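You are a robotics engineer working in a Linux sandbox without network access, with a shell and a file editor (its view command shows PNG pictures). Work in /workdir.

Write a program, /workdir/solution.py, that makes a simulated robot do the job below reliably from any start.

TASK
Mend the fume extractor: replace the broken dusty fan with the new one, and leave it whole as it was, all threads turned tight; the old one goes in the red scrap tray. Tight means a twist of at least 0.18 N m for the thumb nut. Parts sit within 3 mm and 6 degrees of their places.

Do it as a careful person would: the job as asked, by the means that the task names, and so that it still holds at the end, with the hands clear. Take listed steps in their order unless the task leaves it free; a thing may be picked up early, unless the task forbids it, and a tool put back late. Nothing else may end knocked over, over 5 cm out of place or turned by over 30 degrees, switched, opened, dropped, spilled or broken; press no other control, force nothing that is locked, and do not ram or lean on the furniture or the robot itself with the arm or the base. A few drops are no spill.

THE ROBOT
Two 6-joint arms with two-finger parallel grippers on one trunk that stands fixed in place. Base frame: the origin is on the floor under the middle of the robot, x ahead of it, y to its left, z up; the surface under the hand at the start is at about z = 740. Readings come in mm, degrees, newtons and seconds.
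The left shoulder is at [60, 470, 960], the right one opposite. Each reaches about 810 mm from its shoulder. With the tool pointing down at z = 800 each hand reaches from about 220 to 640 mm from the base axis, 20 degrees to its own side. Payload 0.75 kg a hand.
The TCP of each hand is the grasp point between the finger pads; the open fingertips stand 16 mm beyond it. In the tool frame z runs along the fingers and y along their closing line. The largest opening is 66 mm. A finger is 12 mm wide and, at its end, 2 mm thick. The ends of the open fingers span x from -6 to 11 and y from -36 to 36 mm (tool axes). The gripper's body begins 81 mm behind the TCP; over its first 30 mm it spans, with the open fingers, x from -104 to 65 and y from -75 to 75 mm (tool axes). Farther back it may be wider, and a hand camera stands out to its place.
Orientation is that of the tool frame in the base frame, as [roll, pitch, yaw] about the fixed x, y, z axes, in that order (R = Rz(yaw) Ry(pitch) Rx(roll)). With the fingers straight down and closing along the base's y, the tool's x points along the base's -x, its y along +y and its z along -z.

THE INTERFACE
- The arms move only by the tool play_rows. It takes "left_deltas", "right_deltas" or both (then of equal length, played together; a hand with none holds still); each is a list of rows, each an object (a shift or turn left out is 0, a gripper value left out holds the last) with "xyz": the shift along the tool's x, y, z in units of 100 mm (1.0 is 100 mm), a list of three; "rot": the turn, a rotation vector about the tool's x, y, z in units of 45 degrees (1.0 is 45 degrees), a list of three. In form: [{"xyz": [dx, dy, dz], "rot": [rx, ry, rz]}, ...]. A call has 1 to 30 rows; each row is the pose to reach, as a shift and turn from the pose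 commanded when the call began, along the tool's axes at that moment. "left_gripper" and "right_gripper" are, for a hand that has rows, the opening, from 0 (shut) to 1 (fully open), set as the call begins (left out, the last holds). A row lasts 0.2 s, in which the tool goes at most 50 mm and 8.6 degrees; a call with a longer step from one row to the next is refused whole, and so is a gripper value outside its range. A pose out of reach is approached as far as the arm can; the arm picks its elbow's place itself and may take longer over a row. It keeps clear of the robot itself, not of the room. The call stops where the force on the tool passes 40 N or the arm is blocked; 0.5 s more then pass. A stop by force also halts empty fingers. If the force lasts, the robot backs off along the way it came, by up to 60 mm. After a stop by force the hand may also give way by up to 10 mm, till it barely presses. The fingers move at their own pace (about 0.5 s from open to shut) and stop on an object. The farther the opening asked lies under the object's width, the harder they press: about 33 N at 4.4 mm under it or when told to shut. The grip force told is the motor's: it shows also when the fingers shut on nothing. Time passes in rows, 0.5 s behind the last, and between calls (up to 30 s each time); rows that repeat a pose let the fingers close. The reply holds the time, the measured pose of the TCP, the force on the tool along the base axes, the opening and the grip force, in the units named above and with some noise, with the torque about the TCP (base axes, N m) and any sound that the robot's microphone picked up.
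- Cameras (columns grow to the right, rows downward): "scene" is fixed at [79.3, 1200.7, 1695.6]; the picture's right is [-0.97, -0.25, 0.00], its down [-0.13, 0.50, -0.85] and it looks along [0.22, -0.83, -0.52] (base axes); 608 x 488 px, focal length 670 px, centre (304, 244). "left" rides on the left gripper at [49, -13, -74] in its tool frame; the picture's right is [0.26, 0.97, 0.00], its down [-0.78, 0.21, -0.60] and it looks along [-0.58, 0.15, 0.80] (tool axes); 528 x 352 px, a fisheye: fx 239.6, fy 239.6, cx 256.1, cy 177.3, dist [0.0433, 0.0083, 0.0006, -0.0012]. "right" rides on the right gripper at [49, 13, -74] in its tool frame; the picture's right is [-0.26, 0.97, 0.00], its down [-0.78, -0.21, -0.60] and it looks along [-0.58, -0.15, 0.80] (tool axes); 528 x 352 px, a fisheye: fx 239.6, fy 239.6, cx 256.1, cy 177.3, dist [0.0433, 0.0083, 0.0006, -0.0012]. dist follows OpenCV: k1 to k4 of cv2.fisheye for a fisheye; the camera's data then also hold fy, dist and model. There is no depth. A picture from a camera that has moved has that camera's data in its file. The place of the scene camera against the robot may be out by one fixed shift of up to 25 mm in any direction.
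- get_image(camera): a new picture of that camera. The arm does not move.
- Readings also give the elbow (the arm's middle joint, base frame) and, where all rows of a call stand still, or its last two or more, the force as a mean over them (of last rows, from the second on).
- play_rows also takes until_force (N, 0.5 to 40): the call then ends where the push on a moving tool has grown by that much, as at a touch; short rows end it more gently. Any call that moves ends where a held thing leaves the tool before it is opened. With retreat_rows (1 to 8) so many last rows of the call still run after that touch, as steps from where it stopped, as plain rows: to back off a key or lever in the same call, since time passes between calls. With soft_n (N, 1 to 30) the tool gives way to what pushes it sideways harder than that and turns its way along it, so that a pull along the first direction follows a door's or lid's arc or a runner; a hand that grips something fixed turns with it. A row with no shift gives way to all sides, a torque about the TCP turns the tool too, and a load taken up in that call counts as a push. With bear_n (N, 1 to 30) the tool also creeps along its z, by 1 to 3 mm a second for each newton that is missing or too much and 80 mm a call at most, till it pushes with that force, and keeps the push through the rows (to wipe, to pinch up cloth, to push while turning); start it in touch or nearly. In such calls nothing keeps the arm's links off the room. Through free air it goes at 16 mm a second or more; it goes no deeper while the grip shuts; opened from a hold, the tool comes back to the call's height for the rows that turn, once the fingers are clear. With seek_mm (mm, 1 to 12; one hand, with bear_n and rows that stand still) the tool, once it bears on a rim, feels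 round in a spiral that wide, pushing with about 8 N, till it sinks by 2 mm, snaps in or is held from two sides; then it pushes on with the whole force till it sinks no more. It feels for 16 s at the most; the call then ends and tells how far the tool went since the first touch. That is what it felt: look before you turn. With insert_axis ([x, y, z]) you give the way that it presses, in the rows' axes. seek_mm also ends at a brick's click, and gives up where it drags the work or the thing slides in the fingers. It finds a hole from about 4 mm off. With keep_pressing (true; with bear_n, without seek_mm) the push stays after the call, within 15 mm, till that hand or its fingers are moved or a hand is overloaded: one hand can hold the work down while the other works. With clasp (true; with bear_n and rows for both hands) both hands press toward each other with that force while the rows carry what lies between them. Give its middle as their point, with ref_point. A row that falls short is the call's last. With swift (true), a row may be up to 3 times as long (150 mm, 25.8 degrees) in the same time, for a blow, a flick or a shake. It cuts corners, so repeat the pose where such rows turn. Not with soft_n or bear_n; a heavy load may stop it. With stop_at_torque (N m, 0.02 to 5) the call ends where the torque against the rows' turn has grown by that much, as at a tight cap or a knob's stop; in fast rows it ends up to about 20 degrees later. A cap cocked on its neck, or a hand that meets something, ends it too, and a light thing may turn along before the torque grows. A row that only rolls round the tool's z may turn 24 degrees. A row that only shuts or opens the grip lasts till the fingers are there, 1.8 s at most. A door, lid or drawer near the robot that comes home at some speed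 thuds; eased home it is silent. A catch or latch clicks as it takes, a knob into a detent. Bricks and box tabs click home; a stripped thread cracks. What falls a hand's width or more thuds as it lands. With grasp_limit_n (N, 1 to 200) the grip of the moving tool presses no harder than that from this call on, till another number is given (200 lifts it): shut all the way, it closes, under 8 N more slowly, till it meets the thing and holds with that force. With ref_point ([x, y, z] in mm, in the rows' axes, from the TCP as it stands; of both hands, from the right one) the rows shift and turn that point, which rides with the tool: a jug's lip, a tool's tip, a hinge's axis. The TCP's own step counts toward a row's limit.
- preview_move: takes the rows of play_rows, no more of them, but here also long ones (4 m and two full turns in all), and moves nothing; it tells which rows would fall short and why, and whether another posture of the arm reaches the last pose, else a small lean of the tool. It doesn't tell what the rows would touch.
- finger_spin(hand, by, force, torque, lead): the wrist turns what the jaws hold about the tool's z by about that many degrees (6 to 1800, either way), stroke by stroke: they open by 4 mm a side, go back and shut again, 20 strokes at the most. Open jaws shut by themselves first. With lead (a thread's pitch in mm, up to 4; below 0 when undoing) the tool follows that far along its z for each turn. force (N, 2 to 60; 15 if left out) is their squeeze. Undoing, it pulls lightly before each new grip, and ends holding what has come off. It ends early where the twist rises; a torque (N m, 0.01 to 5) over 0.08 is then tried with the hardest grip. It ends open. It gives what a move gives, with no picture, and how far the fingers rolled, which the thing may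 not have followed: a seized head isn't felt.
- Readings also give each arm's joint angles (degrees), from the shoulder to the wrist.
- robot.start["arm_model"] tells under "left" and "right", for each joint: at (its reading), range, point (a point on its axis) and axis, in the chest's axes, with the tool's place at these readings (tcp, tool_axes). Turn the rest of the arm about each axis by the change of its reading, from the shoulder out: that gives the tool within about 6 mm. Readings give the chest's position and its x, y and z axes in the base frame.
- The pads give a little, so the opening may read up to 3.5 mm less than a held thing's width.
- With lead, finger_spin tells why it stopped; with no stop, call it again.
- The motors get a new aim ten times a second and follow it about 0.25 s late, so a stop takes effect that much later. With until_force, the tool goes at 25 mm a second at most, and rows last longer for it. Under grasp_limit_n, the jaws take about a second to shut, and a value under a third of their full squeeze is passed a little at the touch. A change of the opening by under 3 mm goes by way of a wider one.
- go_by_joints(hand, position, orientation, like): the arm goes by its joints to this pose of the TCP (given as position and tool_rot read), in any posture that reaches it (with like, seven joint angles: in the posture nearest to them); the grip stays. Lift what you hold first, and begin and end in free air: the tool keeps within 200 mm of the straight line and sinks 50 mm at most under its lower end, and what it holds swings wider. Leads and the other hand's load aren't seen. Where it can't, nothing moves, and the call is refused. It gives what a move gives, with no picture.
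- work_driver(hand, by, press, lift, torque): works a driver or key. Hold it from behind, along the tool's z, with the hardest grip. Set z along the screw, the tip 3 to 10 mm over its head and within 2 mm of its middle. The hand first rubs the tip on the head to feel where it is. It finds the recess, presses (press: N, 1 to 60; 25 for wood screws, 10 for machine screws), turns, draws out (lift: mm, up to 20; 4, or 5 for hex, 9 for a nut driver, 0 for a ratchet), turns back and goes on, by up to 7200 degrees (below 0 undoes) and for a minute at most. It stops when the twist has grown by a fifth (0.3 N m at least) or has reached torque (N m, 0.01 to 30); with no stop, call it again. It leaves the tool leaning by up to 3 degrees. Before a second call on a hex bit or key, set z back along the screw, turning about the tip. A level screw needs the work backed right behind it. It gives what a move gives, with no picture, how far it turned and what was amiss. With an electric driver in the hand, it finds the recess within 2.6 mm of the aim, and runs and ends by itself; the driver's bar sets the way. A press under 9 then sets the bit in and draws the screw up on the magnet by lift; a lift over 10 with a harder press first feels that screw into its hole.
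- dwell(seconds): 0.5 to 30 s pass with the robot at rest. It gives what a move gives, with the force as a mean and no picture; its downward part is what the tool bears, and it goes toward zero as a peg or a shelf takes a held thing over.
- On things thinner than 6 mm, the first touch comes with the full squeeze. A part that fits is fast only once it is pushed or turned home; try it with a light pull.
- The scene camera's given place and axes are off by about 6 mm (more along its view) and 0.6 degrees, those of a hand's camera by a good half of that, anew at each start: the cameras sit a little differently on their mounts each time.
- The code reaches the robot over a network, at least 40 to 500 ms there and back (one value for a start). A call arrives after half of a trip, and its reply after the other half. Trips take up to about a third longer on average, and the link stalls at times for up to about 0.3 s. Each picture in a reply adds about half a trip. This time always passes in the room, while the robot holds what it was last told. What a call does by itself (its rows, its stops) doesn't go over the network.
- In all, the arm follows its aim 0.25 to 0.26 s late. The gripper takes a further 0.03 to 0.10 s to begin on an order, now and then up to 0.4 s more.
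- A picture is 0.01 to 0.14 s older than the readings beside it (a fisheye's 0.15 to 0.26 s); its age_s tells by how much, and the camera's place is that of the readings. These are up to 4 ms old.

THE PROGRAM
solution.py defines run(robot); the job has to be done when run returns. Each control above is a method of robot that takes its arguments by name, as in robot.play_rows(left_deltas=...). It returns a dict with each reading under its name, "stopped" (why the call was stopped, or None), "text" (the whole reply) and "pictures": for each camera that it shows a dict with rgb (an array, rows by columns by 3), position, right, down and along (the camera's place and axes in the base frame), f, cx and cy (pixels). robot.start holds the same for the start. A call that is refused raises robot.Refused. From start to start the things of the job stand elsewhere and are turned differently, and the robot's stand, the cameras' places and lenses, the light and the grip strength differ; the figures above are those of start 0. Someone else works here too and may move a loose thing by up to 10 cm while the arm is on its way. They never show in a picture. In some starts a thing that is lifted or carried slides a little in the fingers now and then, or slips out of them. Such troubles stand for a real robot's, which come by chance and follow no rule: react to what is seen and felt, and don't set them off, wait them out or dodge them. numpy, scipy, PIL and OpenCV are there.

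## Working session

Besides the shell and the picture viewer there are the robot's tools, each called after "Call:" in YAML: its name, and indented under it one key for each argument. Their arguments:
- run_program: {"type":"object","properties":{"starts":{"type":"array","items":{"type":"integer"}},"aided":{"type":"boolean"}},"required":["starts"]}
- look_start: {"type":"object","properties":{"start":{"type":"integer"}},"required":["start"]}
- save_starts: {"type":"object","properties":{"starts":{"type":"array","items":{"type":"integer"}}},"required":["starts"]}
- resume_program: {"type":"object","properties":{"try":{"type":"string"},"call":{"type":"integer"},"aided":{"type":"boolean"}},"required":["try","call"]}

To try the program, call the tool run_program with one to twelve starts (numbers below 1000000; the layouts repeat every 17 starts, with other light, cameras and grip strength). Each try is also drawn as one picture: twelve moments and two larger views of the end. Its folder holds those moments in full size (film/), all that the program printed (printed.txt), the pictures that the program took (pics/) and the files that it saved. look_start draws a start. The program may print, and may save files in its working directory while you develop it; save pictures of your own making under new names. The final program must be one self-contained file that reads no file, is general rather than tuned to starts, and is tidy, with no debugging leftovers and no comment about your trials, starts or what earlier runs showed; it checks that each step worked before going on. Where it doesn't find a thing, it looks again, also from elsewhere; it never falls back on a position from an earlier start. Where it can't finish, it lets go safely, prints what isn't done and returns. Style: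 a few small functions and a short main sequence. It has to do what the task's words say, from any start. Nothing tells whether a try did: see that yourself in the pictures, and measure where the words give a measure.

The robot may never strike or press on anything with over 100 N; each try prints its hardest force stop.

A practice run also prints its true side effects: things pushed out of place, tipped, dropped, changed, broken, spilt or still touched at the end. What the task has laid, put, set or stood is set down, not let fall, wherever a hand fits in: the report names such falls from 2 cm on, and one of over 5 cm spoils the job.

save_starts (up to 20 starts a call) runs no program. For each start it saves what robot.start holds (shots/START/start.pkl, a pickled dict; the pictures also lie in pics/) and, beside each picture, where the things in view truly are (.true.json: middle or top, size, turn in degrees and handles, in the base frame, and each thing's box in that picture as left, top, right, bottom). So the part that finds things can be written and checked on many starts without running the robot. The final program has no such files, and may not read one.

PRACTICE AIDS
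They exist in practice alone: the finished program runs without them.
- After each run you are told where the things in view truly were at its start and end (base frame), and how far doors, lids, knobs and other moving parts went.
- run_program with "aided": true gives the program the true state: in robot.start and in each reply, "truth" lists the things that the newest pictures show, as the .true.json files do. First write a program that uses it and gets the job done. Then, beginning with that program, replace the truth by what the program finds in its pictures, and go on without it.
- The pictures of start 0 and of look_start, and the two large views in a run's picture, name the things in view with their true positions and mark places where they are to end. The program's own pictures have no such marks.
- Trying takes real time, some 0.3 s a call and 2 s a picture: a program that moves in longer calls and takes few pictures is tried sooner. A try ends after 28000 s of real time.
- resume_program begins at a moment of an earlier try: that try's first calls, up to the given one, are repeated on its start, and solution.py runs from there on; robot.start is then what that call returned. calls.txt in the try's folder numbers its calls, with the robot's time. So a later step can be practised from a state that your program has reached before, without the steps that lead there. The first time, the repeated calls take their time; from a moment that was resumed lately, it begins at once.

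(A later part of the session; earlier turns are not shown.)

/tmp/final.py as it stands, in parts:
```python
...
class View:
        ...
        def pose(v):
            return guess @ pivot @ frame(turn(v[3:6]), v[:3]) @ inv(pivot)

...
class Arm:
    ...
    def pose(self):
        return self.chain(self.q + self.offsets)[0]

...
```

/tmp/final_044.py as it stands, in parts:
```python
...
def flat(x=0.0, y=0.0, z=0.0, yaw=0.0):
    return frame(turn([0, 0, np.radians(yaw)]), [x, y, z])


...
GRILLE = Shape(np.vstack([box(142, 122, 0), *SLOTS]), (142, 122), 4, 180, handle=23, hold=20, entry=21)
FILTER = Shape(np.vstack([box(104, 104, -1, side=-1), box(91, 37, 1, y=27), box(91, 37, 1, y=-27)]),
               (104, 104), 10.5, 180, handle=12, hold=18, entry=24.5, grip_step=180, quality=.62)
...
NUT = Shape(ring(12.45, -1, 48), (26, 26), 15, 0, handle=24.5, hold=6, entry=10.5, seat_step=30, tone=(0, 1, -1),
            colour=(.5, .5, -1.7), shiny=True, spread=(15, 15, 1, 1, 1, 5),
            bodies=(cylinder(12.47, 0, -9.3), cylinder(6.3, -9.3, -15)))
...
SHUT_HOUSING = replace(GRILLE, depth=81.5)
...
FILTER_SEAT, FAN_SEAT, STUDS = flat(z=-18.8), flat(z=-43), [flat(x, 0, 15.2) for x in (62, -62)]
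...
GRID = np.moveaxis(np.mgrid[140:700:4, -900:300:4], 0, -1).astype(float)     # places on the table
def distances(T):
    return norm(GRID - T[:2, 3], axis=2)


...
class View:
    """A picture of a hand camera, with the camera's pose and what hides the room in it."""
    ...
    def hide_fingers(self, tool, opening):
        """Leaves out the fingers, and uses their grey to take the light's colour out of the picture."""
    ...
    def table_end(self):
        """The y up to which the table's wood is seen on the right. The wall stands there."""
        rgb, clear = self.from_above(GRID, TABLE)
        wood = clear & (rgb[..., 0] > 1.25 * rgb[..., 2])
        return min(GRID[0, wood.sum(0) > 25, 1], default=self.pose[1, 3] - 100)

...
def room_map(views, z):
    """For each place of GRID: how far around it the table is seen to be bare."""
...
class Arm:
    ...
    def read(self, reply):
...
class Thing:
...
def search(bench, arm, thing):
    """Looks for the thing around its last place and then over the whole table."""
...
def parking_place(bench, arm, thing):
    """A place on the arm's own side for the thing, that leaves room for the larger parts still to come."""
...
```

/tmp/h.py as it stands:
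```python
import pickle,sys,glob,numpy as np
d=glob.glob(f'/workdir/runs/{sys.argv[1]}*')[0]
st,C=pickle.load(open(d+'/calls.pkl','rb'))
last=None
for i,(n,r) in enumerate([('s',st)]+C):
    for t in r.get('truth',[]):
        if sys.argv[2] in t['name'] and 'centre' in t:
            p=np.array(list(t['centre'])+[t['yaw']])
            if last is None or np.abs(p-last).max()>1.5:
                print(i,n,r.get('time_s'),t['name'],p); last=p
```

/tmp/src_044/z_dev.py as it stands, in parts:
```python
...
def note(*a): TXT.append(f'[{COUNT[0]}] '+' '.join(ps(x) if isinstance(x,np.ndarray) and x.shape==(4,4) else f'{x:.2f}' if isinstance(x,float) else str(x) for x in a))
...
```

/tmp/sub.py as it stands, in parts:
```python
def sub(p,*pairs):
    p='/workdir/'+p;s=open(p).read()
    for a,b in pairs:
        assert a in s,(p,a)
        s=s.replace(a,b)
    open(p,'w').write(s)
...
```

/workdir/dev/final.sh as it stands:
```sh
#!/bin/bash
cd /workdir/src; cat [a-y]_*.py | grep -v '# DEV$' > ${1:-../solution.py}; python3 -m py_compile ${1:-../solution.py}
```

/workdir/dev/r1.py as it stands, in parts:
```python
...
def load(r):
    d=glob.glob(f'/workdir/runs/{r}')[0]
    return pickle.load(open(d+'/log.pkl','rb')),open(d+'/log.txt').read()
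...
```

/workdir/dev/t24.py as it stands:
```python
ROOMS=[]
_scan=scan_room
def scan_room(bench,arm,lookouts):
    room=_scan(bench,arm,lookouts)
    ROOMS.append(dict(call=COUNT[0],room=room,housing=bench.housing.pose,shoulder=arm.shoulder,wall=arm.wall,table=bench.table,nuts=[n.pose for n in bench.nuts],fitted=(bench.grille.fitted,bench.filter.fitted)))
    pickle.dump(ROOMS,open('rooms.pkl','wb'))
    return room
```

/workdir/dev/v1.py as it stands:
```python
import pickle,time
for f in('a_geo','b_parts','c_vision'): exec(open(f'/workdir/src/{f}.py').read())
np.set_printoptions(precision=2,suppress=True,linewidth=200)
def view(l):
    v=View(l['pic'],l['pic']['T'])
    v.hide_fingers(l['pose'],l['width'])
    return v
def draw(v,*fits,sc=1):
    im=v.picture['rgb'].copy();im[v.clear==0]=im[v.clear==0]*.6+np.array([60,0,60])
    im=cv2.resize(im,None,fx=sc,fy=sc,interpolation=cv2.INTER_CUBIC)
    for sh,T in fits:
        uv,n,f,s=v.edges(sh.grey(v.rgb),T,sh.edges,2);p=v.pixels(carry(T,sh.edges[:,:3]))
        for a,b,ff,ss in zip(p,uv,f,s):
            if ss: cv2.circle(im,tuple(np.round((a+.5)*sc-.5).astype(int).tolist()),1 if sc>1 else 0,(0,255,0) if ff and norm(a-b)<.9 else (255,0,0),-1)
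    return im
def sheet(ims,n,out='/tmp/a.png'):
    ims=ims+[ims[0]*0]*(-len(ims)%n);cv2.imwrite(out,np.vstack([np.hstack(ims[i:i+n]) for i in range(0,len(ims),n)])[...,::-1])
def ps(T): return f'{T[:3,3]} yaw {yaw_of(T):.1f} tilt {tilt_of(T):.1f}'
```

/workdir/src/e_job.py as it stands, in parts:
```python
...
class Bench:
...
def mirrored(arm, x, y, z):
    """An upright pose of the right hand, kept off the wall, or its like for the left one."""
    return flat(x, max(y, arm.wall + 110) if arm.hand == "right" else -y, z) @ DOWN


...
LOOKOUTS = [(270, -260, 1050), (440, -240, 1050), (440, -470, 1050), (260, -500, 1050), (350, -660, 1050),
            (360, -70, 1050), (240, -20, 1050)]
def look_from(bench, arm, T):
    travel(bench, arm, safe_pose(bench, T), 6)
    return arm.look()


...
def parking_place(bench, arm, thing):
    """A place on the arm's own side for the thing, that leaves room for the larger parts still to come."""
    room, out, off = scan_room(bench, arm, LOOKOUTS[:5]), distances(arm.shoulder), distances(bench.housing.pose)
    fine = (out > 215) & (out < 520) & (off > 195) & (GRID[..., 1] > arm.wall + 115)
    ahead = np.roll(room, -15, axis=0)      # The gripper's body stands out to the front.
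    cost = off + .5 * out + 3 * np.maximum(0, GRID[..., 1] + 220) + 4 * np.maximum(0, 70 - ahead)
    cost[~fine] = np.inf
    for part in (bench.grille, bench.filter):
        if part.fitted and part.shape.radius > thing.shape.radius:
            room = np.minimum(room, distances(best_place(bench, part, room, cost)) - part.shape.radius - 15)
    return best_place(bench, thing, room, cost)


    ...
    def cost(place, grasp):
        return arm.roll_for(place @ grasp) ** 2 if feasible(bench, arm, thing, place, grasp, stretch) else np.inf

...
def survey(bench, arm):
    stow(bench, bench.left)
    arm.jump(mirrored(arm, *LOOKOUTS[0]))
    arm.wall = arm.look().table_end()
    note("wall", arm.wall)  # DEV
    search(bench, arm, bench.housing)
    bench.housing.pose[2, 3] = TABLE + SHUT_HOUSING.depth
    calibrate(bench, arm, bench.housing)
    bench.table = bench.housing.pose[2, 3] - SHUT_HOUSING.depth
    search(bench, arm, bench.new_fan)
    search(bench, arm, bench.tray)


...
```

```bash
cd /workdir; cat > /tmp/parksim.py <<'E'
import sys,pickle,numpy as np,cv2,glob,re,types
ns={}; exec(open(sys.argv[1]).read(),ns); globals().update(ns)
import os
if not os.path.exists('/tmp/parkdata.pkl'):
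    data=[]
    for d in sorted(glob.glob('runs/042_*')+glob.glob('runs/038_*')+glob.glob('runs/045_*')+glob.glob('runs/034_*')):
        try: P=pickle.load(open(d+'/log.pkl','rb'))
        except Exception: continue
        log=open(d+'/log.txt').read()
        if 'plan thumb nut' not in log: continue
        wall=float(re.search(r'wall (\S+)',log)[1])
        m=re.search(r'\[(\d+)\] plan thumb nut',log); c=int(m[1])
        h=re.findall(r'see extractor \[(.*?)\] (\S+)',log[:m.start()])[-1]; H=flat(*map(float,h[0].split()),float(h[1]))
        views=[]
        for p in [p for p in P if p['call']<=c][-5:]:
            v=View(p['pic'],p['pic']['T']); v.hide_fingers(p['pose'],p['width']); views.append(v)
        s=int(d.split('start')[1]); data.append((s%17,s,wall,views[0].table_end(),H,room_map(views,H[2,3]-81.5)))
    pickle.dump(sorted(data,key=lambda r:r[:2]),open('/tmp/parkdata.pkl','wb'))
start=pickle.load(open('runs/045_start193/calls.pkl','rb'))[0]
sh=pickle.load(open('runs/045_start193/rooms.pkl','rb'))[0]['shoulder']
for lay,s,w0,w1,H,room0 in pickle.load(open('/tmp/parkdata.pkl','rb')):
  res=[]
  for extra in (0,20,40):
    b=types.SimpleNamespace(housing=Thing('h',SHUT_HOUSING,pose=H),table=740,grille=Thing('grille',GRILLE,flat(),True),filter=Thing('filter',FILTER,flat(),True),nuts=[Thing('nut',NUT,x,True) for x in STUDS])
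    arm=types.SimpleNamespace(shoulder=sh,wall=w1+extra); room=room0.copy()
    ns['scan_room']=lambda bench,arm,l: room*(GRID[...,1]>arm.wall)
    txt=''
    for t in (*b.nuts,b.grille,b.filter):
        try: T=parking_place(b,arm,t)
        except Trouble as e: txt+=f' !{t.name}:{e}'[:28];break
        i=np.unravel_index(distances(T).argmin(),room.shape)
        txt+=f' ({T[0,3]:.0f},{T[1,3]:.0f}) {room[i]:.0f}'; t.fitted=False
        room=np.minimum(room,distances(T)-(35 if t.shape is NUT else t.shape.radius-5))
    res.append(txt)
  print(lay,s,int(w1),res[0],'| +20','FAIL' if '!' in res[1] else 'ok','| +40','FAIL' if '!' in res[2] else 'ok')
E
python3 /tmp/parksim.py /tmp/final_044.py
```

```text
0 85 -728  (544,-480) 78 (560,-328) 57 (380,-396) 126 (280,-560) 103 | +20 ok | +40 ok
0 85 -732  (544,-484) 79 (232,-340) 52 (384,-396) 126 (284,-560) 103 | +20 ok | +40 ok
0 102 -724  (560,-328) 66 (540,-492) 82 (384,-392) 124 (284,-556) 103 | +20 ok | +40 ok
1 86 -732  (440,-520) 78 (548,-500) 75 (300,-400) 124 (284,-592) 104 | +20 ok | +40 ok
1 103 -732  (436,-516) 75 (544,-500) 74 (296,-396) 120 (284,-588) 104 | +20 ok | +40 ok
2 87 -776  (336,-544) 80 (384,-644) 76 (520,-520) 114 (336,-220) 76 | +20 ok | +40 ok
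2 104 -776  (340,-544) 82 (376,-648) 75 (524,-532) 125 (336,-220) 76 | +20 ok | +40 ok
3 88 -640  (276,-488) 104 (384,-468) 75 (300,-304) 124 (484,-248) 104 | +20 ok | +40 ok
3 105 -632  (276,-480) 104 (388,-460) 79 (304,-296) 124 (488,-240) 104 | +20 ok | +40 ok
4 89 -632  (532,-256) 58 (452,-492) 77 (288,-264) 95 (288,-456) 103 | +20 ok | +40 ok
4 106 -632  (480,-236) 46 (448,-492) 76 (284,-264) 95 (284,-456) 103 | +20 ok | +40 ok
4 191 -632  (484,-236) 49 (452,-488) 76 (292,-268) 104 (288,-460) 103 | +20 ok | +40 ok
5 90 -776  (512,-504) 93 (276,-632) 76 (332,-456) 123 (280,-240) 76 | +20 ok | +40 ok
6 74 -776  (476,-572) 90 (472,-660) 53 (292,-580) 124 (376,-388) 74 | +20 ok | +40 ok
6 91 -780  (476,-572) 93 (568,-560) 58 (292,-580) 124 (380,-388) 80 | +20 ok | +40 ok
6 193 -776  (480,-584) 101 (436,-512) 49 (292,-580) 122 (376,-388) 74 | +20 ok | +40 ok
7 75 -776  (496,-500) 74 (496,-348) 73 (280,-284) 94 (292,-572) 104 | +20 ok | +40 ok
7 92 -780  (504,-344) 78 (500,-500) 75 (288,-280) 96 (292,-572) 104 | +20 ok | +40 ok
8 76 -784  (200,-668) 43 (356,-668) 108 (292,-528) 114 (456,-536) 74 | +20 ok | +40 ok
8 76 -776  (252,-648) 74 (368,-644) 81 (304,-472) 124 (480,-548) 103 | +20 ok | +40 ok
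8 93 -776  (252,-648) 74 (368,-644) 81 (304,-472) 124 (480,-548) 103 | +20 ok | +40 ok
9 77 -680  (472,-452) 90 (460,-564) 78 (332,-276) 124 (308,-464) 100 | +20 ok | +40 ok
9 94 -684  (476,-472) 106 (568,-532) 75 (332,-276) 124 (312,-468) 104 | +20 ok | +40 ok
10 78 -792  (524,-312) 52 (476,-572) 76 (316,-344) 112 (312,-536) 103 | +20 ok | +40 ok
10 95 -784  (524,-312) 48 (472,-572) 76 (320,-340) 112 (308,-532) 104 | +20 ok | +40 ok
11 62 -788  (264,-540) 56 (284,-648) 75 (428,-520) 123 (492,-328) 84 | +20 ok | +40 ok
11 96 -788  (280,-508) 72 (316,-612) 75 (464,-496) 124 (512,-316) 78 | +20 ok | +40 ok
12 80 -780  (516,-492) 90 (284,-624) 76 (336,-448) 124 (296,-280) 84 | +20 ok | +40 ok
12 97 -784  (512,-484) 93 (284,-616) 76 (332,-440) 124 (284,-284) 75 | +20 ok | +40 ok
13 81 -728  (336,-520) 76 (444,-544) 76 (356,-336) 95 (520,-260) 75 | +20 ok | +40 ok
13 98 -736  (520,-260) 75 (568,-524) 76 (384,-548) 124 (340,-332) 80 | +20 ok | +40 ok
14 82 -736  (496,-480) 94 (524,-324) 52 (312,-504) 123 (284,-260) 93 | +20 ok | +40 ok
14 99 -736  (500,-476) 93 (532,-324) 56 (316,-508) 124 (280,-260) 90 | +20 ok | +40 ok
15 83 -780  (308,-360) 56 (492,-468) 46 (376,-596) 123 (556,-584) 92 | +20 ok | +40 ok
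15 100 -776  (300,-348) 48 (500,-440) 47 (376,-596) 123 (560,-592) 93 | +20 ok | +40 ok
16 84 -824  (544,-484) 76 (480,-628) 76 (300,-664) 122 (276,-464) 76 | +20 ok | +40 ok
16 101 -832  (276,-460) 73 (480,-640) 86 (300,-664) 125 (568,-504) 96 | +20 ok | +40 ok
```

```bash
cd /workdir; python3 - <<'E'
exec(open('/tmp/sub.py').read())
sub('src/e_job.py',
 ("    bench.table = bench.housing.pose[2, 3] - SHUT_HOUSING.depth\n    search(bench, arm, bench.new_fan)\n",
  "    bench.table = bench.housing.pose[2, 3] - SHUT_HOUSING.depth\n"
  "    arm.wall = look_from(bench, arm, mirrored(arm, *LOOKOUTS[0])).table_end()   # Only now is the view true.\n"
  "    note(\"wall\", arm.wall)  # DEV\n"
  "    search(bench, arm, bench.new_fan)\n"),
 ("    fine = (out > 215) & (out < 520) & (off > 195) & (GRID[..., 1] > arm.wall + 115)\n",
  "    ease = np.min([out - 215, 520 - out, off - 195, GRID[..., 1] - arm.wall - 115], axis=0)\n"),
 ("    cost[~fine] = np.inf\n",
  "    cost += np.select([ease > 0, ease > -25], [0, 2000], np.inf)    # Awkward places are a last resort.\n"))
E
dev/final.sh /tmp/final.py; awk 'length>120' /tmp/final.py; python3 /tmp/parksim.py /tmp/final.py > /tmp/new.txt; python3 /tmp/parksim.py /tmp/final_044.py > /tmp/old.txt; diff /tmp/old.txt /tmp/new.txt && echo "same places"; sed -i 's/for extra in (0,20,40)/for extra in (0,70,100)/' /tmp/parksim.py; for f in final_044 final; do python3 /tmp/parksim.py /tmp/$f.py | grep -c FAIL; done; dev/mk.sh t24.py
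```

```text
same places
5
0
```

Call:
run_program:
  starts: [193,176,191,187,189,190,185,107,108,109,110,111]
  aided: true

```text
start 193: the program ran to its end; ended at 1152 s after 748 calls; force stops 0; side effects: none; picture: runs/046_start193/film.png
truly, at the start (base frame, mm): extractor housing middle [297.0, -221.0, 789.0], turned -96.0 degrees; new fan middle [259.0, -406.0, 758.0], turned -165.0 degrees; carbon filter middle [297.0, -221.0, 805.0], turned -96.0 degrees; extractor grille middle [297.0, -221.0, 828.0], turned -96.0 degrees; thumb nut middle [303.0, -159.0, 829.0], turned -96.0 degrees; thumb nut middle [291.0, -282.0, 829.0], turned -96.0 degrees; scrap top [326.0, 75.0, 744.0], turned -71.0 degrees; red scrap tray middle [326.0, 75.0, 755.0], turned -71.0 degrees; leaflet middle [600.0, -263.0, 873.0], turned -85.0 degrees; green plug middle [384.0, 346.0, 746.0], turned -90.0 degrees
truly, at the end (base frame, mm): extractor housing middle [296.0, -224.0, 789.0], turned -95.0 degrees; new fan middle [296.0, -225.0, 772.0], turned -95.0 degrees; carbon filter middle [296.0, -225.0, 805.0], turned -95.0 degrees; extractor grille middle [296.0, -225.0, 828.0], turned -95.0 degrees; thumb nut middle [301.0, -162.0, 829.0], turned -111.0 degrees; thumb nut middle [290.0, -286.0, 829.0], turned -111.0 degrees; broken dusty fan middle [328.0, 74.0, 762.0], turned -71.0 degrees; scrap top [326.0, 75.0, 744.0], turned -71.0 degrees; yellow plug middle [384.0, 460.0, 746.0], turned -90.0 degrees; green plug middle [384.0, 346.0, 746.0], turned -90.0 degrees; leaflet middle [600.0, -263.0, 873.0], turned -85.0 degrees
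A thumb nut is tight, at 0.28 N m.
A thumb nut is tight, at 0.44 N m.
The extractor is mended.

start 176: the program ran to its end; ended at 1309 s after 830 calls; force stops 0; side effects: none; picture: runs/046_start176/film.png
truly, at the start (base frame, mm): extractor housing middle [297.0, -221.0, 789.0], turned -96.0 degrees; new fan middle [259.0, -406.0, 758.0], turned -165.0 degrees; carbon filter middle [297.0, -221.0, 805.0], turned -96.0 degrees; extractor grille middle [297.0, -221.0, 828.0], turned -96.0 degrees; thumb nut middle [303.0, -159.0, 829.0], turned -96.0 degrees; thumb nut middle [291.0, -282.0, 829.0], turned -96.0 degrees; scrap top [326.0, 75.0, 744.0], turned -71.0 degrees; red scrap tray middle [326.0, 75.0, 755.0], turned -71.0 degrees; leaflet middle [600.0, -263.0, 873.0], turned -85.0 degrees; green plug middle [384.0, 346.0, 746.0], turned -90.0 degrees
truly, at the end (base frame, mm): extractor housing middle [294.0, -221.0, 789.0], turned -98.0 degrees; new fan middle [294.0, -221.0, 772.0], turned -98.0 degrees; carbon filter middle [294.0, -221.0, 805.0], turned -98.0 degrees; extractor grille middle [293.0, -222.0, 828.0], turned -98.0 degrees; thumb nut middle [302.0, -160.0, 829.0], turned -93.0 degrees; thumb nut middle [285.0, -283.0, 829.0], turned -145.0 degrees; broken dusty fan middle [326.0, 76.0, 762.0], turned -70.0 degrees; scrap top [326.0, 75.0, 744.0], turned -71.0 degrees; yellow plug middle [384.0, 460.0, 746.0], turned -90.0 degrees; green plug middle [384.0, 346.0, 746.0], turned -90.0 degrees; leaflet middle [600.0, -263.0, 873.0], turned -85.0 degrees
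Setback: the filter slipped out of the fingers.
Setback: the grille slipped out of the fingers.
A thumb nut is tight, at 0.34 N m.
A thumb nut is tight, at 0.41 N m.
The extractor is mended.

start 191: the program ran to its end; ended at 1298 s after 860 calls; force stops 0; side effects: none; picture: runs/046_start191/film.png
truly, at the start (base frame, mm): extractor housing middle [354.0, -84.0, 789.0], turned -167.0 degrees; new fan middle [431.0, -341.0, 758.0], turned -123.0 degrees; carbon filter middle [354.0, -84.0, 805.0], turned -167.0 degrees; extractor grille middle [354.0, -84.0, 828.0], turned -167.0 degrees; thumb nut middle [415.0, -70.0, 829.0], turned -167.0 degrees; thumb nut middle [294.0, -98.0, 829.0], turned -167.0 degrees; scrap top [329.0, 158.0, 744.0], turned -93.0 degrees; red scrap tray middle [329.0, 158.0, 755.0], turned -93.0 degrees; leaflet middle [675.0, 59.0, 873.0], turned -78.0 degrees
truly, at the end (base frame, mm): extractor housing middle [351.0, -89.0, 789.0], turned -167.0 degrees; carbon filter middle [351.0, -88.0, 805.0], turned -167.0 degrees; extractor grille middle [352.0, -88.0, 828.0], turned -167.0 degrees; thumb nut middle [411.0, -75.0, 829.0], turned 158.0 degrees; thumb nut middle [290.0, -102.0, 829.0], turned 151.0 degrees; broken dusty fan middle [325.0, 157.0, 762.0], turned 178.0 degrees; scrap top [329.0, 157.0, 744.0], turned -93.0 degrees; green plug middle [384.0, 496.0, 746.0], turned -90.0 degrees; yellow plug middle [384.0, 610.0, 746.0], turned -90.0 degrees; red scrap tray middle [329.0, 157.0, 755.0], turned -93.0 degrees
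Setback: the new fan is not where it was.
A thumb nut is tight, at 0.34 N m.
A thumb nut is tight, at 0.36 N m.
The extractor is mended.

start 187: the program ran to its end; ended at 936 s after 564 calls; force stops 0; side effects: none; picture: runs/046_start187/film.png
truly, at the start (base frame, mm): extractor housing middle [449.0, -167.0, 789.0], turned -81.0 degrees; new fan middle [275.0, -235.0, 758.0], turned 161.0 degrees; carbon filter middle [449.0, -167.0, 805.0], turned -81.0 degrees; extractor grille middle [449.0, -167.0, 828.0], turned -81.0 degrees; thumb nut middle [439.0, -105.0, 829.0], turned -81.0 degrees; thumb nut middle [458.0, -228.0, 829.0], turned -81.0 degrees; scrap top [375.0, 46.0, 744.0], turned -95.0 degrees; red scrap tray middle [375.0, 46.0, 755.0], turned -95.0 degrees; safety goggles middle [730.0, -567.0, 777.0], turned -105.0 degrees; leaflet middle [657.0, -20.0, 873.0], turned -97.0 degrees
truly, at the end (base frame, mm): extractor housing middle [446.0, -168.0, 789.0], turned -79.0 degrees; new fan middle [454.0, -167.0, 770.0], turned 11.0 degrees; carbon filter middle [284.0, -572.0, 752.0], turned 151.0 degrees; extractor grille middle [385.0, -396.0, 750.0], turned -89.0 degrees; thumb nut middle [549.0, -484.0, 747.0], turned -113.0 degrees; thumb nut middle [561.0, -326.0, 747.0], turned -81.0 degrees; broken dusty fan middle [376.0, 47.0, 762.0], turned -96.0 degrees; scrap top [375.0, 47.0, 744.0], turned -95.0 degrees; green plug middle [384.0, 396.0, 746.0], turned -90.0 degrees; yellow plug middle [384.0, 510.0, 746.0], turned -90.0 degrees; safety goggles middle [730.0, -567.0, 777.0], turned -105.0 degrees
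Setback: the new fan slipped out of the fingers.
Setback: the new fan slipped out of the fingers.
Setback: the new fan was not found.
Setback: the new fan was not found.
Setback: the new fan was not found.
Setback: the new fan was not found.
Could not fit the new fan: the new fan was not found. Not done: fit the new fan; fit the filter; fit the grille; fit a thumb nut; tighten a thumb nut; fit a thumb nut; tighten a thumb nut; leave the extractor in its place; draw the hand back.

start 189: the program ran to its end; ended at 1215 s after 809 calls; force stops 0; side effects: none; picture: runs/046_start189/film.png
truly, at the start (base frame, mm): extractor housing middle [565.0, -243.0, 789.0], turned -95.0 degrees; new fan middle [379.0, -409.0, 758.0], turned 162.0 degrees; extractor grille middle [565.0, -243.0, 828.0], turned -95.0 degrees; thumb nut middle [570.0, -181.0, 829.0], turned -95.0 degrees; thumb nut middle [560.0, -305.0, 829.0], turned -95.0 degrees; scrap top [482.0, -3.0, 744.0], turned -85.0 degrees; red scrap tray middle [482.0, -3.0, 755.0], turned -85.0 degrees; green plug middle [484.0, 346.0, 746.0], turned -90.0 degrees
truly, at the end (base frame, mm): extractor housing middle [559.0, -247.0, 789.0], turned -97.0 degrees; new fan middle [559.0, -247.0, 772.0], turned 173.0 degrees; extractor grille middle [558.0, -247.0, 828.0], turned -97.0 degrees; thumb nut middle [566.0, -185.0, 829.0], turned -131.0 degrees; thumb nut middle [551.0, -308.0, 829.0], turned -147.0 degrees; broken dusty fan middle [477.0, 2.0, 762.0], turned -85.0 degrees; scrap top [482.0, -3.0, 744.0], turned -85.0 degrees; yellow plug middle [484.0, 460.0, 746.0], turned -90.0 degrees; green plug middle [484.0, 346.0, 746.0], turned -90.0 degrees
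A thumb nut is tight, at 0.40 N m.
A thumb nut is tight, at 0.40 N m.
The extractor is mended.

start 190: the program ran to its end; ended at 1215 s after 789 calls; force stops 0; side effects: none; picture: runs/046_start190/film.png
truly, at the start (base frame, mm): extractor housing middle [294.0, -76.0, 789.0], turned -36.0 degrees; new fan middle [495.0, -61.0, 758.0], turned 90.0 degrees; carbon filter middle [294.0, -76.0, 805.0], turned -36.0 degrees; extractor grille middle [294.0, -76.0, 828.0], turned -36.0 degrees; thumb nut middle [244.0, -39.0, 829.0], turned -36.0 degrees; thumb nut middle [344.0, -113.0, 829.0], turned -36.0 degrees; scrap top [489.0, 250.0, 744.0], turned -70.0 degrees; red scrap tray middle [489.0, 250.0, 755.0], turned -70.0 degrees; leaflet middle [713.0, 46.0, 873.0], turned -88.0 degrees
truly, at the end (base frame, mm): extractor housing middle [294.0, -77.0, 789.0], turned -36.0 degrees; new fan middle [294.0, -77.0, 772.0], turned 144.0 degrees; carbon filter middle [293.0, -76.0, 805.0], turned -36.0 degrees; extractor grille middle [293.0, -76.0, 828.0], turned -36.0 degrees; thumb nut middle [243.0, -40.0, 829.0], turned -46.0 degrees; thumb nut middle [344.0, -113.0, 829.0], turned -87.0 degrees; broken dusty fan middle [489.0, 244.0, 762.0], turned 20.0 degrees; scrap top [489.0, 250.0, 744.0], turned -70.0 degrees; green plug middle [384.0, 496.0, 746.0], turned -90.0 degrees; yellow plug middle [384.0, 610.0, 746.0], turned -90.0 degrees; red scrap tray middle [489.0, 250.0, 755.0], turned -70.0 degrees
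A thumb nut is tight, at 0.35 N m.
A thumb nut is tight, at 0.35 N m.
The extractor is mended.

start 185: the program ran to its end; ended at 1282 s after 844 calls; force stops 0; side effects: none; picture: runs/046_start185/film.png
truly, at the start (base frame, mm): extractor housing middle [457.0, -225.0, 789.0], turned -79.0 degrees; new fan middle [406.0, -412.0, 758.0], turned -25.0 degrees; carbon filter middle [457.0, -225.0, 805.0], turned -79.0 degrees; extractor grille middle [457.0, -225.0, 828.0], turned -79.0 degrees; thumb nut middle [445.0, -164.0, 829.0], turned -79.0 degrees; thumb nut middle [468.0, -286.0, 829.0], turned -79.0 degrees; scrap top [455.0, 125.0, 744.0], turned -73.0 degrees; red scrap tray middle [455.0, 125.0, 755.0], turned -73.0 degrees; green plug middle [484.0, 346.0, 746.0], turned -90.0 degrees; leaflet middle [690.0, -277.0, 873.0], turned -90.0 degrees
truly, at the end (base frame, mm): extractor housing middle [454.0, -225.0, 789.0], turned -79.0 degrees; carbon filter middle [453.0, -225.0, 805.0], turned -79.0 degrees; extractor grille middle [454.0, -225.0, 828.0], turned -79.0 degrees; thumb nut middle [442.0, -165.0, 829.0], turned -108.0 degrees; broken dusty fan middle [450.0, 122.0, 762.0], turned -73.0 degrees; scrap top [455.0, 125.0, 744.0], turned -73.0 degrees; yellow plug middle [484.0, 460.0, 746.0], turned -90.0 degrees; green plug middle [484.0, 346.0, 746.0], turned -90.0 degrees
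Setback: the thumb nut was not seen clearly.
A thumb nut is tight, at 0.34 N m.
A thumb nut is tight, at 0.24 N m.
The extractor is mended.

start 107: the program ran to its end; ended at 1448 s after 904 calls; force stops 0; side effects: none; picture: runs/046_start107/film.png
truly, at the start (base frame, mm): extractor housing middle [439.0, -120.0, 789.0], turned -66.0 degrees; new fan middle [412.0, -284.0, 758.0], turned -67.0 degrees; carbon filter middle [439.0, -120.0, 805.0], turned -66.0 degrees; extractor grille middle [439.0, -120.0, 828.0], turned -66.0 degrees; thumb nut middle [414.0, -63.0, 829.0], turned -66.0 degrees; thumb nut middle [465.0, -177.0, 829.0], turned -66.0 degrees; scrap top [384.0, 115.0, 744.0], turned -106.0 degrees; red scrap tray middle [384.0, 115.0, 755.0], turned -106.0 degrees; green plug middle [434.0, 346.0, 746.0], turned -90.0 degrees
truly, at the end (base frame, mm): extractor housing middle [438.0, -119.0, 789.0], turned -67.0 degrees; new fan middle [438.0, -119.0, 772.0], turned -67.0 degrees; carbon filter middle [438.0, -119.0, 805.0], turned -67.0 degrees; extractor grille middle [438.0, -119.0, 828.0], turned -67.0 degrees; thumb nut middle [456.0, -8.0, 752.0], turned -19.0 degrees; thumb nut middle [462.0, -177.0, 829.0], turned -104.0 degrees; broken dusty fan middle [386.0, 121.0, 762.0], turned -16.0 degrees; scrap top [384.0, 115.0, 744.0], turned -106.0 degrees; green plug middle [434.0, 346.0, 746.0], turned -90.0 degrees
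A thumb nut is tight, at 0.37 N m.
Setback: the thumb nut slipped out of the fingers.
Setback: the thumb nut is out of reach.
Setback: the thumb nut is out of reach.
Setback: the thumb nut is out of reach.
Setback: the thumb nut is out of reach.
Setback: the thumb nut is out of reach.
Could not fit a thumb nut: the thumb nut is out of reach. Not done: fit a thumb nut; tighten a thumb nut; leave the extractor in its place; draw the hand back.

start 108: the program ran to its end; ended at 1630 s after 1035 calls; force stops 1, the hardest at 40 N; side effects: none; picture: runs/046_start108/film.png
truly, at the start (base frame, mm): extractor housing middle [297.0, -221.0, 789.0], turned -96.0 degrees; new fan middle [259.0, -406.0, 758.0], turned -165.0 degrees; carbon filter middle [297.0, -221.0, 805.0], turned -96.0 degrees; extractor grille middle [297.0, -221.0, 828.0], turned -96.0 degrees; thumb nut middle [303.0, -159.0, 829.0], turned -96.0 degrees; thumb nut middle [291.0, -282.0, 829.0], turned -96.0 degrees; scrap top [326.0, 75.0, 744.0], turned -71.0 degrees; red scrap tray middle [326.0, 75.0, 755.0], turned -71.0 degrees; leaflet middle [600.0, -263.0, 873.0], turned -85.0 degrees
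truly, at the end (base frame, mm): extractor housing middle [296.0, -222.0, 789.0], turned -96.0 degrees; new fan middle [297.0, -222.0, 772.0], turned -96.0 degrees; carbon filter middle [297.0, -222.0, 805.0], turned -96.0 degrees; extractor grille middle [297.0, -221.0, 828.0], turned -96.0 degrees; thumb nut middle [303.0, -160.0, 829.0], turned -177.0 degrees; thumb nut middle [290.0, -284.0, 829.0], turned -145.0 degrees; broken dusty fan middle [328.0, 77.0, 762.0], turned -71.0 degrees; scrap top [326.0, 75.0, 744.0], turned -71.0 degrees; yellow plug middle [384.0, 460.0, 746.0], turned -90.0 degrees; green plug middle [384.0, 346.0, 746.0], turned -90.0 degrees
A thumb nut is tight, at 0.43 N m.
Setback: the thumb nut is not where it was.
Setback: the right hand was stopped: stopped in row 2 (right hand): the force on the tool passed its limit at 40 N (the readings are from after the stop); the commanded pose is now the measured one.
Setback: the hand did not get to the thumb nut.
Setback: the thumb nut has turned in the fingers.
Setback: the thumb nut slipped out of the fingers.
A thumb nut is tight, at 0.40 N m.
The extractor is mended.

start 109: the program ran to its end; ended at 1356 s after 773 calls; force stops 0; side effects: none; picture: runs/046_start109/film.png
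truly, at the start (base frame, mm): extractor housing middle [457.0, -153.0, 789.0], turned -95.0 degrees; new fan middle [367.0, -418.0, 758.0], turned 4.0 degrees; carbon filter middle [457.0, -153.0, 805.0], turned -95.0 degrees; extractor grille middle [457.0, -153.0, 828.0], turned -95.0 degrees; thumb nut middle [462.0, -91.0, 829.0], turned -95.0 degrees; thumb nut middle [451.0, -214.0, 829.0], turned -95.0 degrees; scrap top [320.0, 37.0, 744.0], turned -58.0 degrees; red scrap tray middle [320.0, 37.0, 755.0], turned -58.0 degrees; leaflet middle [711.0, -241.0, 873.0], turned -94.0 degrees
truly, at the end (base frame, mm): extractor housing middle [455.0, -153.0, 789.0], turned -95.0 degrees; new fan middle [455.0, -153.0, 772.0], turned -5.0 degrees; carbon filter middle [455.0, -153.0, 805.0], turned -96.0 degrees; extractor grille middle [456.0, -153.0, 828.0], turned -95.0 degrees; thumb nut middle [461.0, -91.0, 829.0], turned -136.0 degrees; thumb nut middle [449.0, -215.0, 829.0], turned -128.0 degrees; broken dusty fan middle [322.0, 37.0, 762.0], turned -59.0 degrees; scrap top [320.0, 38.0, 744.0], turned -58.0 degrees; yellow plug middle [384.0, 460.0, 746.0], turned -90.0 degrees; green plug middle [384.0, 346.0, 746.0], turned -90.0 degrees
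A thumb nut is tight, at 0.36 N m.
A thumb nut is tight, at 0.36 N m.
The extractor is mended.

start 110: the program ran to its end; ended at 1268 s after 859 calls; force stops 0; side effects: none; picture: runs/046_start110/film.png
truly, at the start (base frame, mm): extractor housing middle [324.0, -239.0, 789.0], turned -69.0 degrees; new fan middle [477.0, -376.0, 758.0], turned -55.0 degrees; carbon filter middle [324.0, -239.0, 805.0], turned -69.0 degrees; extractor grille middle [324.0, -239.0, 828.0], turned -69.0 degrees; thumb nut middle [302.0, -182.0, 829.0], turned -69.0 degrees; thumb nut middle [347.0, -297.0, 829.0], turned -69.0 degrees; scrap top [303.0, -35.0, 744.0], turned -90.0 degrees; red scrap tray middle [303.0, -35.0, 755.0], turned -90.0 degrees; leaflet middle [651.0, -71.0, 873.0], turned -85.0 degrees; green plug middle [334.0, 346.0, 746.0], turned -90.0 degrees
truly, at the end (base frame, mm): extractor housing middle [321.0, -242.0, 789.0], turned -70.0 degrees; new fan middle [321.0, -242.0, 772.0], turned 20.0 degrees; carbon filter middle [321.0, -242.0, 805.0], turned -70.0 degrees; extractor grille middle [321.0, -243.0, 828.0], turned -70.0 degrees; thumb nut middle [300.0, -184.0, 829.0], turned -95.0 degrees; thumb nut middle [343.0, -300.0, 829.0], turned -97.0 degrees; broken dusty fan middle [304.0, -35.0, 762.0], turned -91.0 degrees; scrap top [303.0, -35.0, 744.0], turned -90.0 degrees; yellow plug middle [334.0, 460.0, 746.0], turned -90.0 degrees; green plug middle [334.0, 346.0, 746.0], turned -90.0 degrees
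Setback: the new fan is not where it was.
Setback: the hand did not get to the thumb nut.
A thumb nut is tight, at 0.39 N m.
A thumb nut is tight, at 0.33 N m.
The extractor is mended.

start 111: the program ran to its end; ended at 1579 s after 920 calls; force stops 0; side effects: none; picture: runs/046_start111/film.png
truly, at the start (base frame, mm): extractor housing middle [391.0, -60.0, 789.0], turned -75.0 degrees; new fan middle [522.0, -307.0, 758.0], turned -161.0 degrees; carbon filter middle [391.0, -60.0, 805.0], turned -75.0 degrees; extractor grille middle [391.0, -60.0, 828.0], turned -75.0 degrees; thumb nut middle [375.0, 0.0, 829.0], turned -75.0 degrees; thumb nut middle [407.0, -120.0, 829.0], turned -75.0 degrees; scrap top [395.0, 143.0, 744.0], turned -66.0 degrees; red scrap tray middle [395.0, 143.0, 755.0], turned -66.0 degrees; green plug middle [434.0, 446.0, 746.0], turned -90.0 degrees; leaflet middle [716.0, -21.0, 873.0], turned -94.0 degrees
truly, at the end (base frame, mm): extractor housing middle [388.0, -63.0, 789.0], turned -78.0 degrees; carbon filter middle [388.0, -63.0, 805.0], turned -78.0 degrees; extractor grille middle [388.0, -63.0, 828.0], turned -78.0 degrees; thumb nut middle [375.0, -3.0, 829.0], turned -132.0 degrees; thumb nut middle [400.0, -124.0, 829.0], turned -92.0 degrees; broken dusty fan middle [395.0, 142.0, 762.0], turned -66.0 degrees; scrap top [395.0, 143.0, 744.0], turned -66.0 degrees; red scrap tray middle [395.0, 143.0, 755.0], turned -66.0 degrees
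Setback: the grille slipped out of the fingers.
Setback: the new fan slipped out of the fingers.
A thumb nut is tight, at 0.35 N m.
A thumb nut is tight, at 0.38 N m.
The extractor is mended.
```

```bash
cd /workdir; dev/final.sh; rm -rf /tmp/src_046; cp -r src /tmp/src_046; sed -n '/STEP fit the new fan/,$p' runs/046_start187/log.txt | cut -c1-190 | head -50; python3 /tmp/h.py 046_start187 "new fan" | tail -12; cat dev/pics.py
```

```text
[399] STEP fit the new fan
[404]   see new fan [ 276.1  -231.76  765.4 ] -20 1 0.81; [ 276.1  -231.76  765.4 ] -20 1 0.81;
[407]   see extractor [ 447.91 -166.1   821.76] -79 0 0.89; [ 447.91 -166.1   821.76] -79 0 0.89;
[407] plan new fan 597 0 roll 22.81 -17.45 [ 447.91 -166.1   778.76] yaw 10.5 tilt 0.0
[408] plan new fan 597 0 roll 22.81 -17.45 [ 447.91 -166.1   778.76] yaw 10.5 tilt 0.0
[412]   see new fan [ 275.5  -231.69  765.53] -20 1 0.80; [ 275.5  -231.69  765.53] -20 1 0.80;
[413]   grip at [ 0.97 -0.03 -1.67] [-0.04 -0.09  0.16  0.27  0.17 -0.02]
[418]   see extractor [ 449.1  -165.46  822.42] -79 1 0.95; [ 449.1  -165.46  822.42] -79 1 0.95;
[419]   >> play_rows ['stopped in row 11 (right hand): the held thing left the tool; the commanded pose is now the measured one']
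[420] TROUBLE the new fan slipped out of the fingers
[427]   see new fan [ 448.38 -166.76  777.51] 10 0 0.94; [ 448.37 -166.77  777.54] 10 0 0.94;
[430]   see new fan [ 448.69 -166.58  778.03] 11 0 0.92; [ 448.69 -166.58  778.03] 11 0 0.92;
[433]   see new fan [ 448.13 -165.68  778.03] 11 0 0.86; [ 448.13 -165.68  778.03] 11 0 0.86;
[436]   see new fan [ 448.24 -166.08  778.06] 10 0 0.84; [ 448.24 -166.08  778.06] 10 0 0.84;
[438]   see extractor [ 447.95 -166.1   821.9 ] -79 0 0.93; [ 447.95 -166.1   821.9 ] -79 0 0.93;
[438] plan new fan 597 0 roll -2.40 -2.45 [ 447.95 -166.1   778.9 ] yaw 10.5 tilt 0.0
[439] plan new fan 597 0 roll -2.40 -2.45 [ 447.95 -166.1   778.9 ] yaw 10.5 tilt 0.0
[442]   see new fan [ 448.13 -165.84  778.02] 11 0 0.80; [ 448.13 -165.84  778.02] 11 0 0.80;
[445]   grip at [-0.4  -0.61 -0.08] [ 0.07 -2.58  0.35  0.08 -0.63  0.29]
[448]   >> play_rows ['stopped in row 11 (right hand): the held thing left the tool; the commanded pose is now the measured one']
[449] TROUBLE the new fan slipped out of the fingers
[456]   see new fan [ 450.54 -165.71  773.37] 61 9 0.36; [ 429.39 -179.59  763.67] 59 8 0.23;
[459]   see new fan [ 448.63 -164.96  767.44] 62 7 0.34; [ 448.02 -167.22  849.54] 60 3 0.21;
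[462]   see new fan [ 446.11 -165.26  778.98] 60 0 0.11; [ 444.65 -167.02  845.83] 67 2 0.08;
[465]   see new fan [ 455.27 -171.62  760.91] 66 17 0.29; [ 446.38 -164.68  850.14] 60 8 0.28;
[468]   see new fan [ 453.67 -174.67  765.77] 56 4 0.35; [ 448.75 -164.5   845.94] 63 9 0.29;
[471]   see new fan [ 449.59 -162.28  839.62] 63 5 0.30; [ 447.77 -167.14  780.23] 55 1 0.28;
[474]   see new fan [ 449.9  -168.23  779.39] 55 3 0.20; [ 330.03 -501.74  761.26] 60 8 0.20;
[477]   see new fan [ 447.21 -155.91  775.01] 68 5 0.35; [ 417.65 -618.57  766.77] 63 1 0.06;
[477] TROUBLE the new fan was not found
[484]   see new fan [ 450.05 -166.35  774.13] 60 8 0.34; [ 425.95 -182.28  779.51] 61 7 0.19;
[487]   see new fan [ 448.06 -164.94  769.29] 61 9 0.34; [ 448.74 -166.63  846.4 ] 61 5 0.23;
[490]   see new fan [ 449.52 -166.29  777.88] 61 1 0.08; [ 449.4  -166.16  847.9 ] 58 2 0.08;
[493]   see new fan [ 455.32 -171.66  759.99] 66 14 0.33; [ 447.67 -164.49  849.51] 62 8 0.31;
[496]   see new fan [ 449.85 -171.49  771.43] 55 9 0.31; [ 447.84 -163.53  847.69] 62 7 0.25;
[499]   see new fan [ 449.83 -158.1   835.99] 61 4 0.30; [ 448.05 -165.94  778.29] 54 2 0.26;
[503]   see new fan [ 331.37 -502.67  759.91] 60 5 0.19; [ 446.81 -169.47  776.4 ] 60 3 0.19;
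[506]   see new fan [ 446.97 -155.7   776.08] 67 4 0.44; [ 419.24 -617.8   763.15] 62 3 0.06;
[506] TROUBLE the new fan was not found
[513]   see new fan [ 451.11 -165.12  772.33] 61 10 0.36; [ 450.08 -163.59  841.06] 62 5 0.22;
[516]   see new fan [ 449.04 -164.14  766.67] 60 9 0.37; [ 447.52 -167.87  851.02] 60 6 0.24;
[519]   see new fan [ 448.93 -165.82  778.76] 58 1 0.08; [ 331.96 -258.4   770.99] 61 3 0.05;
[522]   see new fan [ 453.4  -170.18  764.98] 68 14 0.28; [ 448.61 -165.93  846.18] 61 6 0.26;
[525]   see new fan [ 447.8  -169.87  773.75] 55 7 0.32; [ 445.21 -163.81  849.9 ] 63 1 0.27;
[528]   see new fan [ 449.1  -163.2   840.66] 66 4 0.30; [ 448.18 -166.37  778.67] 55 3 0.25;
[531]   see new fan [ 331.27 -502.89  766.12] 60 7 0.19; [ 452.12 -166.8   779.72] 56 4 0.18;
[534]   see new fan [ 447.09 -155.35  773.88] 61 5 0.44; [ 419.05 -617.85  762.51] 64 3 0.05;
[534] TROUBLE the new fan was not found
[541]   see new fan [ 450.93 -165.26  772.92] 62 13 0.38; [ 448.9  -163.42  841.84] 61 8 0.21;
[544]   see new fan [ 448.34 -165.34  769.08] 61 4 0.30; [ 447.97 -167.6   849.13] 60 4 0.20;
0 s 0.0 new fan [ 275. -235.  758.  161.]
415 play_rows 662.5 new fan [ 278. -233.  884.  160.]
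416 play_rows 666.5 new fan [ 309. -220.  891. -114.]
419 play_rows 671.6 new fan [ 446. -168.  772. -169.]
447 play_rows 711.1 new fan [ 447. -167.  877. -169.]
448 play_rows 713.8 new fan [ 454. -167.  770.   11.]
import sys,glob
exec(open('/workdir/dev/v1.py').read())
d=glob.glob(f'/workdir/runs/{sys.argv[1]}*')[0]
L={l['call']:l for l in pickle.load(open(d+'/log.pkl','rb'))}
ims=[]
crop=sys.argv[2]=='c'
for c in sys.argv[3:]:
    im=L[int(c)]['pic']['rgb'].copy()
    if crop: im=cv2.resize(im[100:260,190:380],None,fx=2,fy=2,interpolation=cv2.INTER_CUBIC)
    cv2.putText(im,c,(5,20),0,.6,(255,255,0),2);ims.append(im)
sheet(ims,4 if crop else 3)
```

```bash
cd /workdir; tac runs/046_start107/log.txt | sed '/STEP fit a thumb nut/q' | tac | cut -c1-190 | head -40
```

```text
[689] STEP fit a thumb nut
[692]   see thumb nut [ 252.6  -319.9   759.26] -86 0 0.68; [ 252.67 -320.72  759.79] -80 0 0.58;
[696]   see extractor [ 434.74 -119.06  821.88] -67 0 0.93; [ 434.74 -119.06  821.88] -67 0 0.93;
[696] plan thumb nut 597 0 roll 3.53 -3.30 [410.9  -61.83 843.08] yaw -67.4 tilt 0.0
[697] plan thumb nut 597 0 roll 3.53 -3.30 [410.9  -61.83 843.08] yaw -67.4 tilt 0.0
[701]   see thumb nut [ 251.61 -321.12  759.  ] -82 1 0.92; [ 251.47 -321.23  759.09] -86 1 0.90;
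[705]   go 4 1.20 [-0.22 -0.63  0.34] 0.67
[705]   grip at [-0.22 -0.63  0.34] [-0.18  0.16 -0.08  0.3   0.1  -0.6 ]
[710]   see extractor [ 434.84 -118.96  822.16] -67 0 0.96; [ 434.84 -118.96  822.16] -67 0 0.96;
[714]   held [  3.03   0.27 -10.03] yaw -119.5 tilt 2.3 0.95
[720]   go 5 0.73 [-0.33  0.66 -1.1 ] 0.74
[721]   >> play_rows ['stopped in row 5 (right hand): the held thing left the tool; the commanded pose is now the measured one']
[722] TROUBLE the thumb nut slipped out of the fingers
[737] examine [410.94 -60.87 740.41] yaw 49.4 tilt 0.0 48.741974 [448.  -4.]
[750]   go 5 4 [ -5.59  -5.92 -14.86] 8.14
[754] examine [454.5   -2.   740.41] yaw 49.9 tilt 0.0 60.304333 [460.  -4.]
[754]   lies [0.17 0.17 0.14] 0.0: 0.877; 43: 0.900; 90: 0.961; 180: 0.856; [454.4   -4.4  757.53] yaw 70.0 tilt 0.0
[754]    T thumb nut [456.0, -8.0, 752.0] -19.00 90 [736.0, 769.0]
[754]    T thumb nut [462.0, -177.0, 829.0] -104.00 0 [822.0, 837.0]
[775] bay [ 420.   -452.    740.41] yaw -87.2 tilt 0.0 208.39
[775] upright 90 False [ 420.   -452.    740.41] yaw -87.2 tilt 0.0
[776] TROUBLE the thumb nut is out of reach
[790] examine [454.4   -4.4  740.41] yaw 49.7 tilt 0.0 57.631058 [460.  -4.]
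[790]   lies [0.17 0.18 0.14] 0.0: 0.879; 43: 0.902; 90: 0.965; 180: 0.864; [454.2   -5.   757.53] yaw 70.0 tilt 0.0
[790]    T thumb nut [456.0, -8.0, 752.0] -19.00 90 [736.0, 769.0]
[790]    T thumb nut [462.0, -177.0, 829.0] -104.00 0 [822.0, 837.0]
[807] bay [ 400.   -464.    740.41] yaw -64.0 tilt 0.0 208.58
[807] upright 90 False [ 400.   -464.    740.41] yaw -64.0 tilt 0.0
[808] TROUBLE the thumb nut is out of reach
[822] examine [454.2   -5.   740.41] yaw 49.7 tilt 0.0 58.862576 [460.  -4.]
[822]   lies [0.18 0.18 0.14] 0.0: 0.880; 43: 0.903; 90: 0.962; 180: 0.853; [453.71  -5.1  757.53] yaw 70.0 tilt 0.0
[822]    T thumb nut [456.0, -8.0, 752.0] -19.00 90 [736.0, 769.0]
[822]    T thumb nut [462.0, -177.0, 829.0] -104.00 0 [822.0, 837.0]
[839] bay [ 416.   -452.    740.41] yaw -87.1 tilt 0.0 210.75
[839] upright 90 False [ 416.   -452.    740.41] yaw -87.1 tilt 0.0
[840] TROUBLE the thumb nut is out of reach
[854] examine [453.71  -5.1  740.41] yaw 49.7 tilt 0.0 57.64646 [460.  -4.]
[854]   lies [0.18 0.19 0.13] 0.0: 0.880; 43: 0.902; 90: 0.967; 180: 0.857; [453.9   -5.05 757.53] yaw 70.0 tilt 0.0
[854]    T thumb nut [456.0, -8.0, 752.0] -19.00 90 [736.0, 769.0]
[854]    T thumb nut [462.0, -177.0, 829.0] -104.00 0 [822.0, 837.0]
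```

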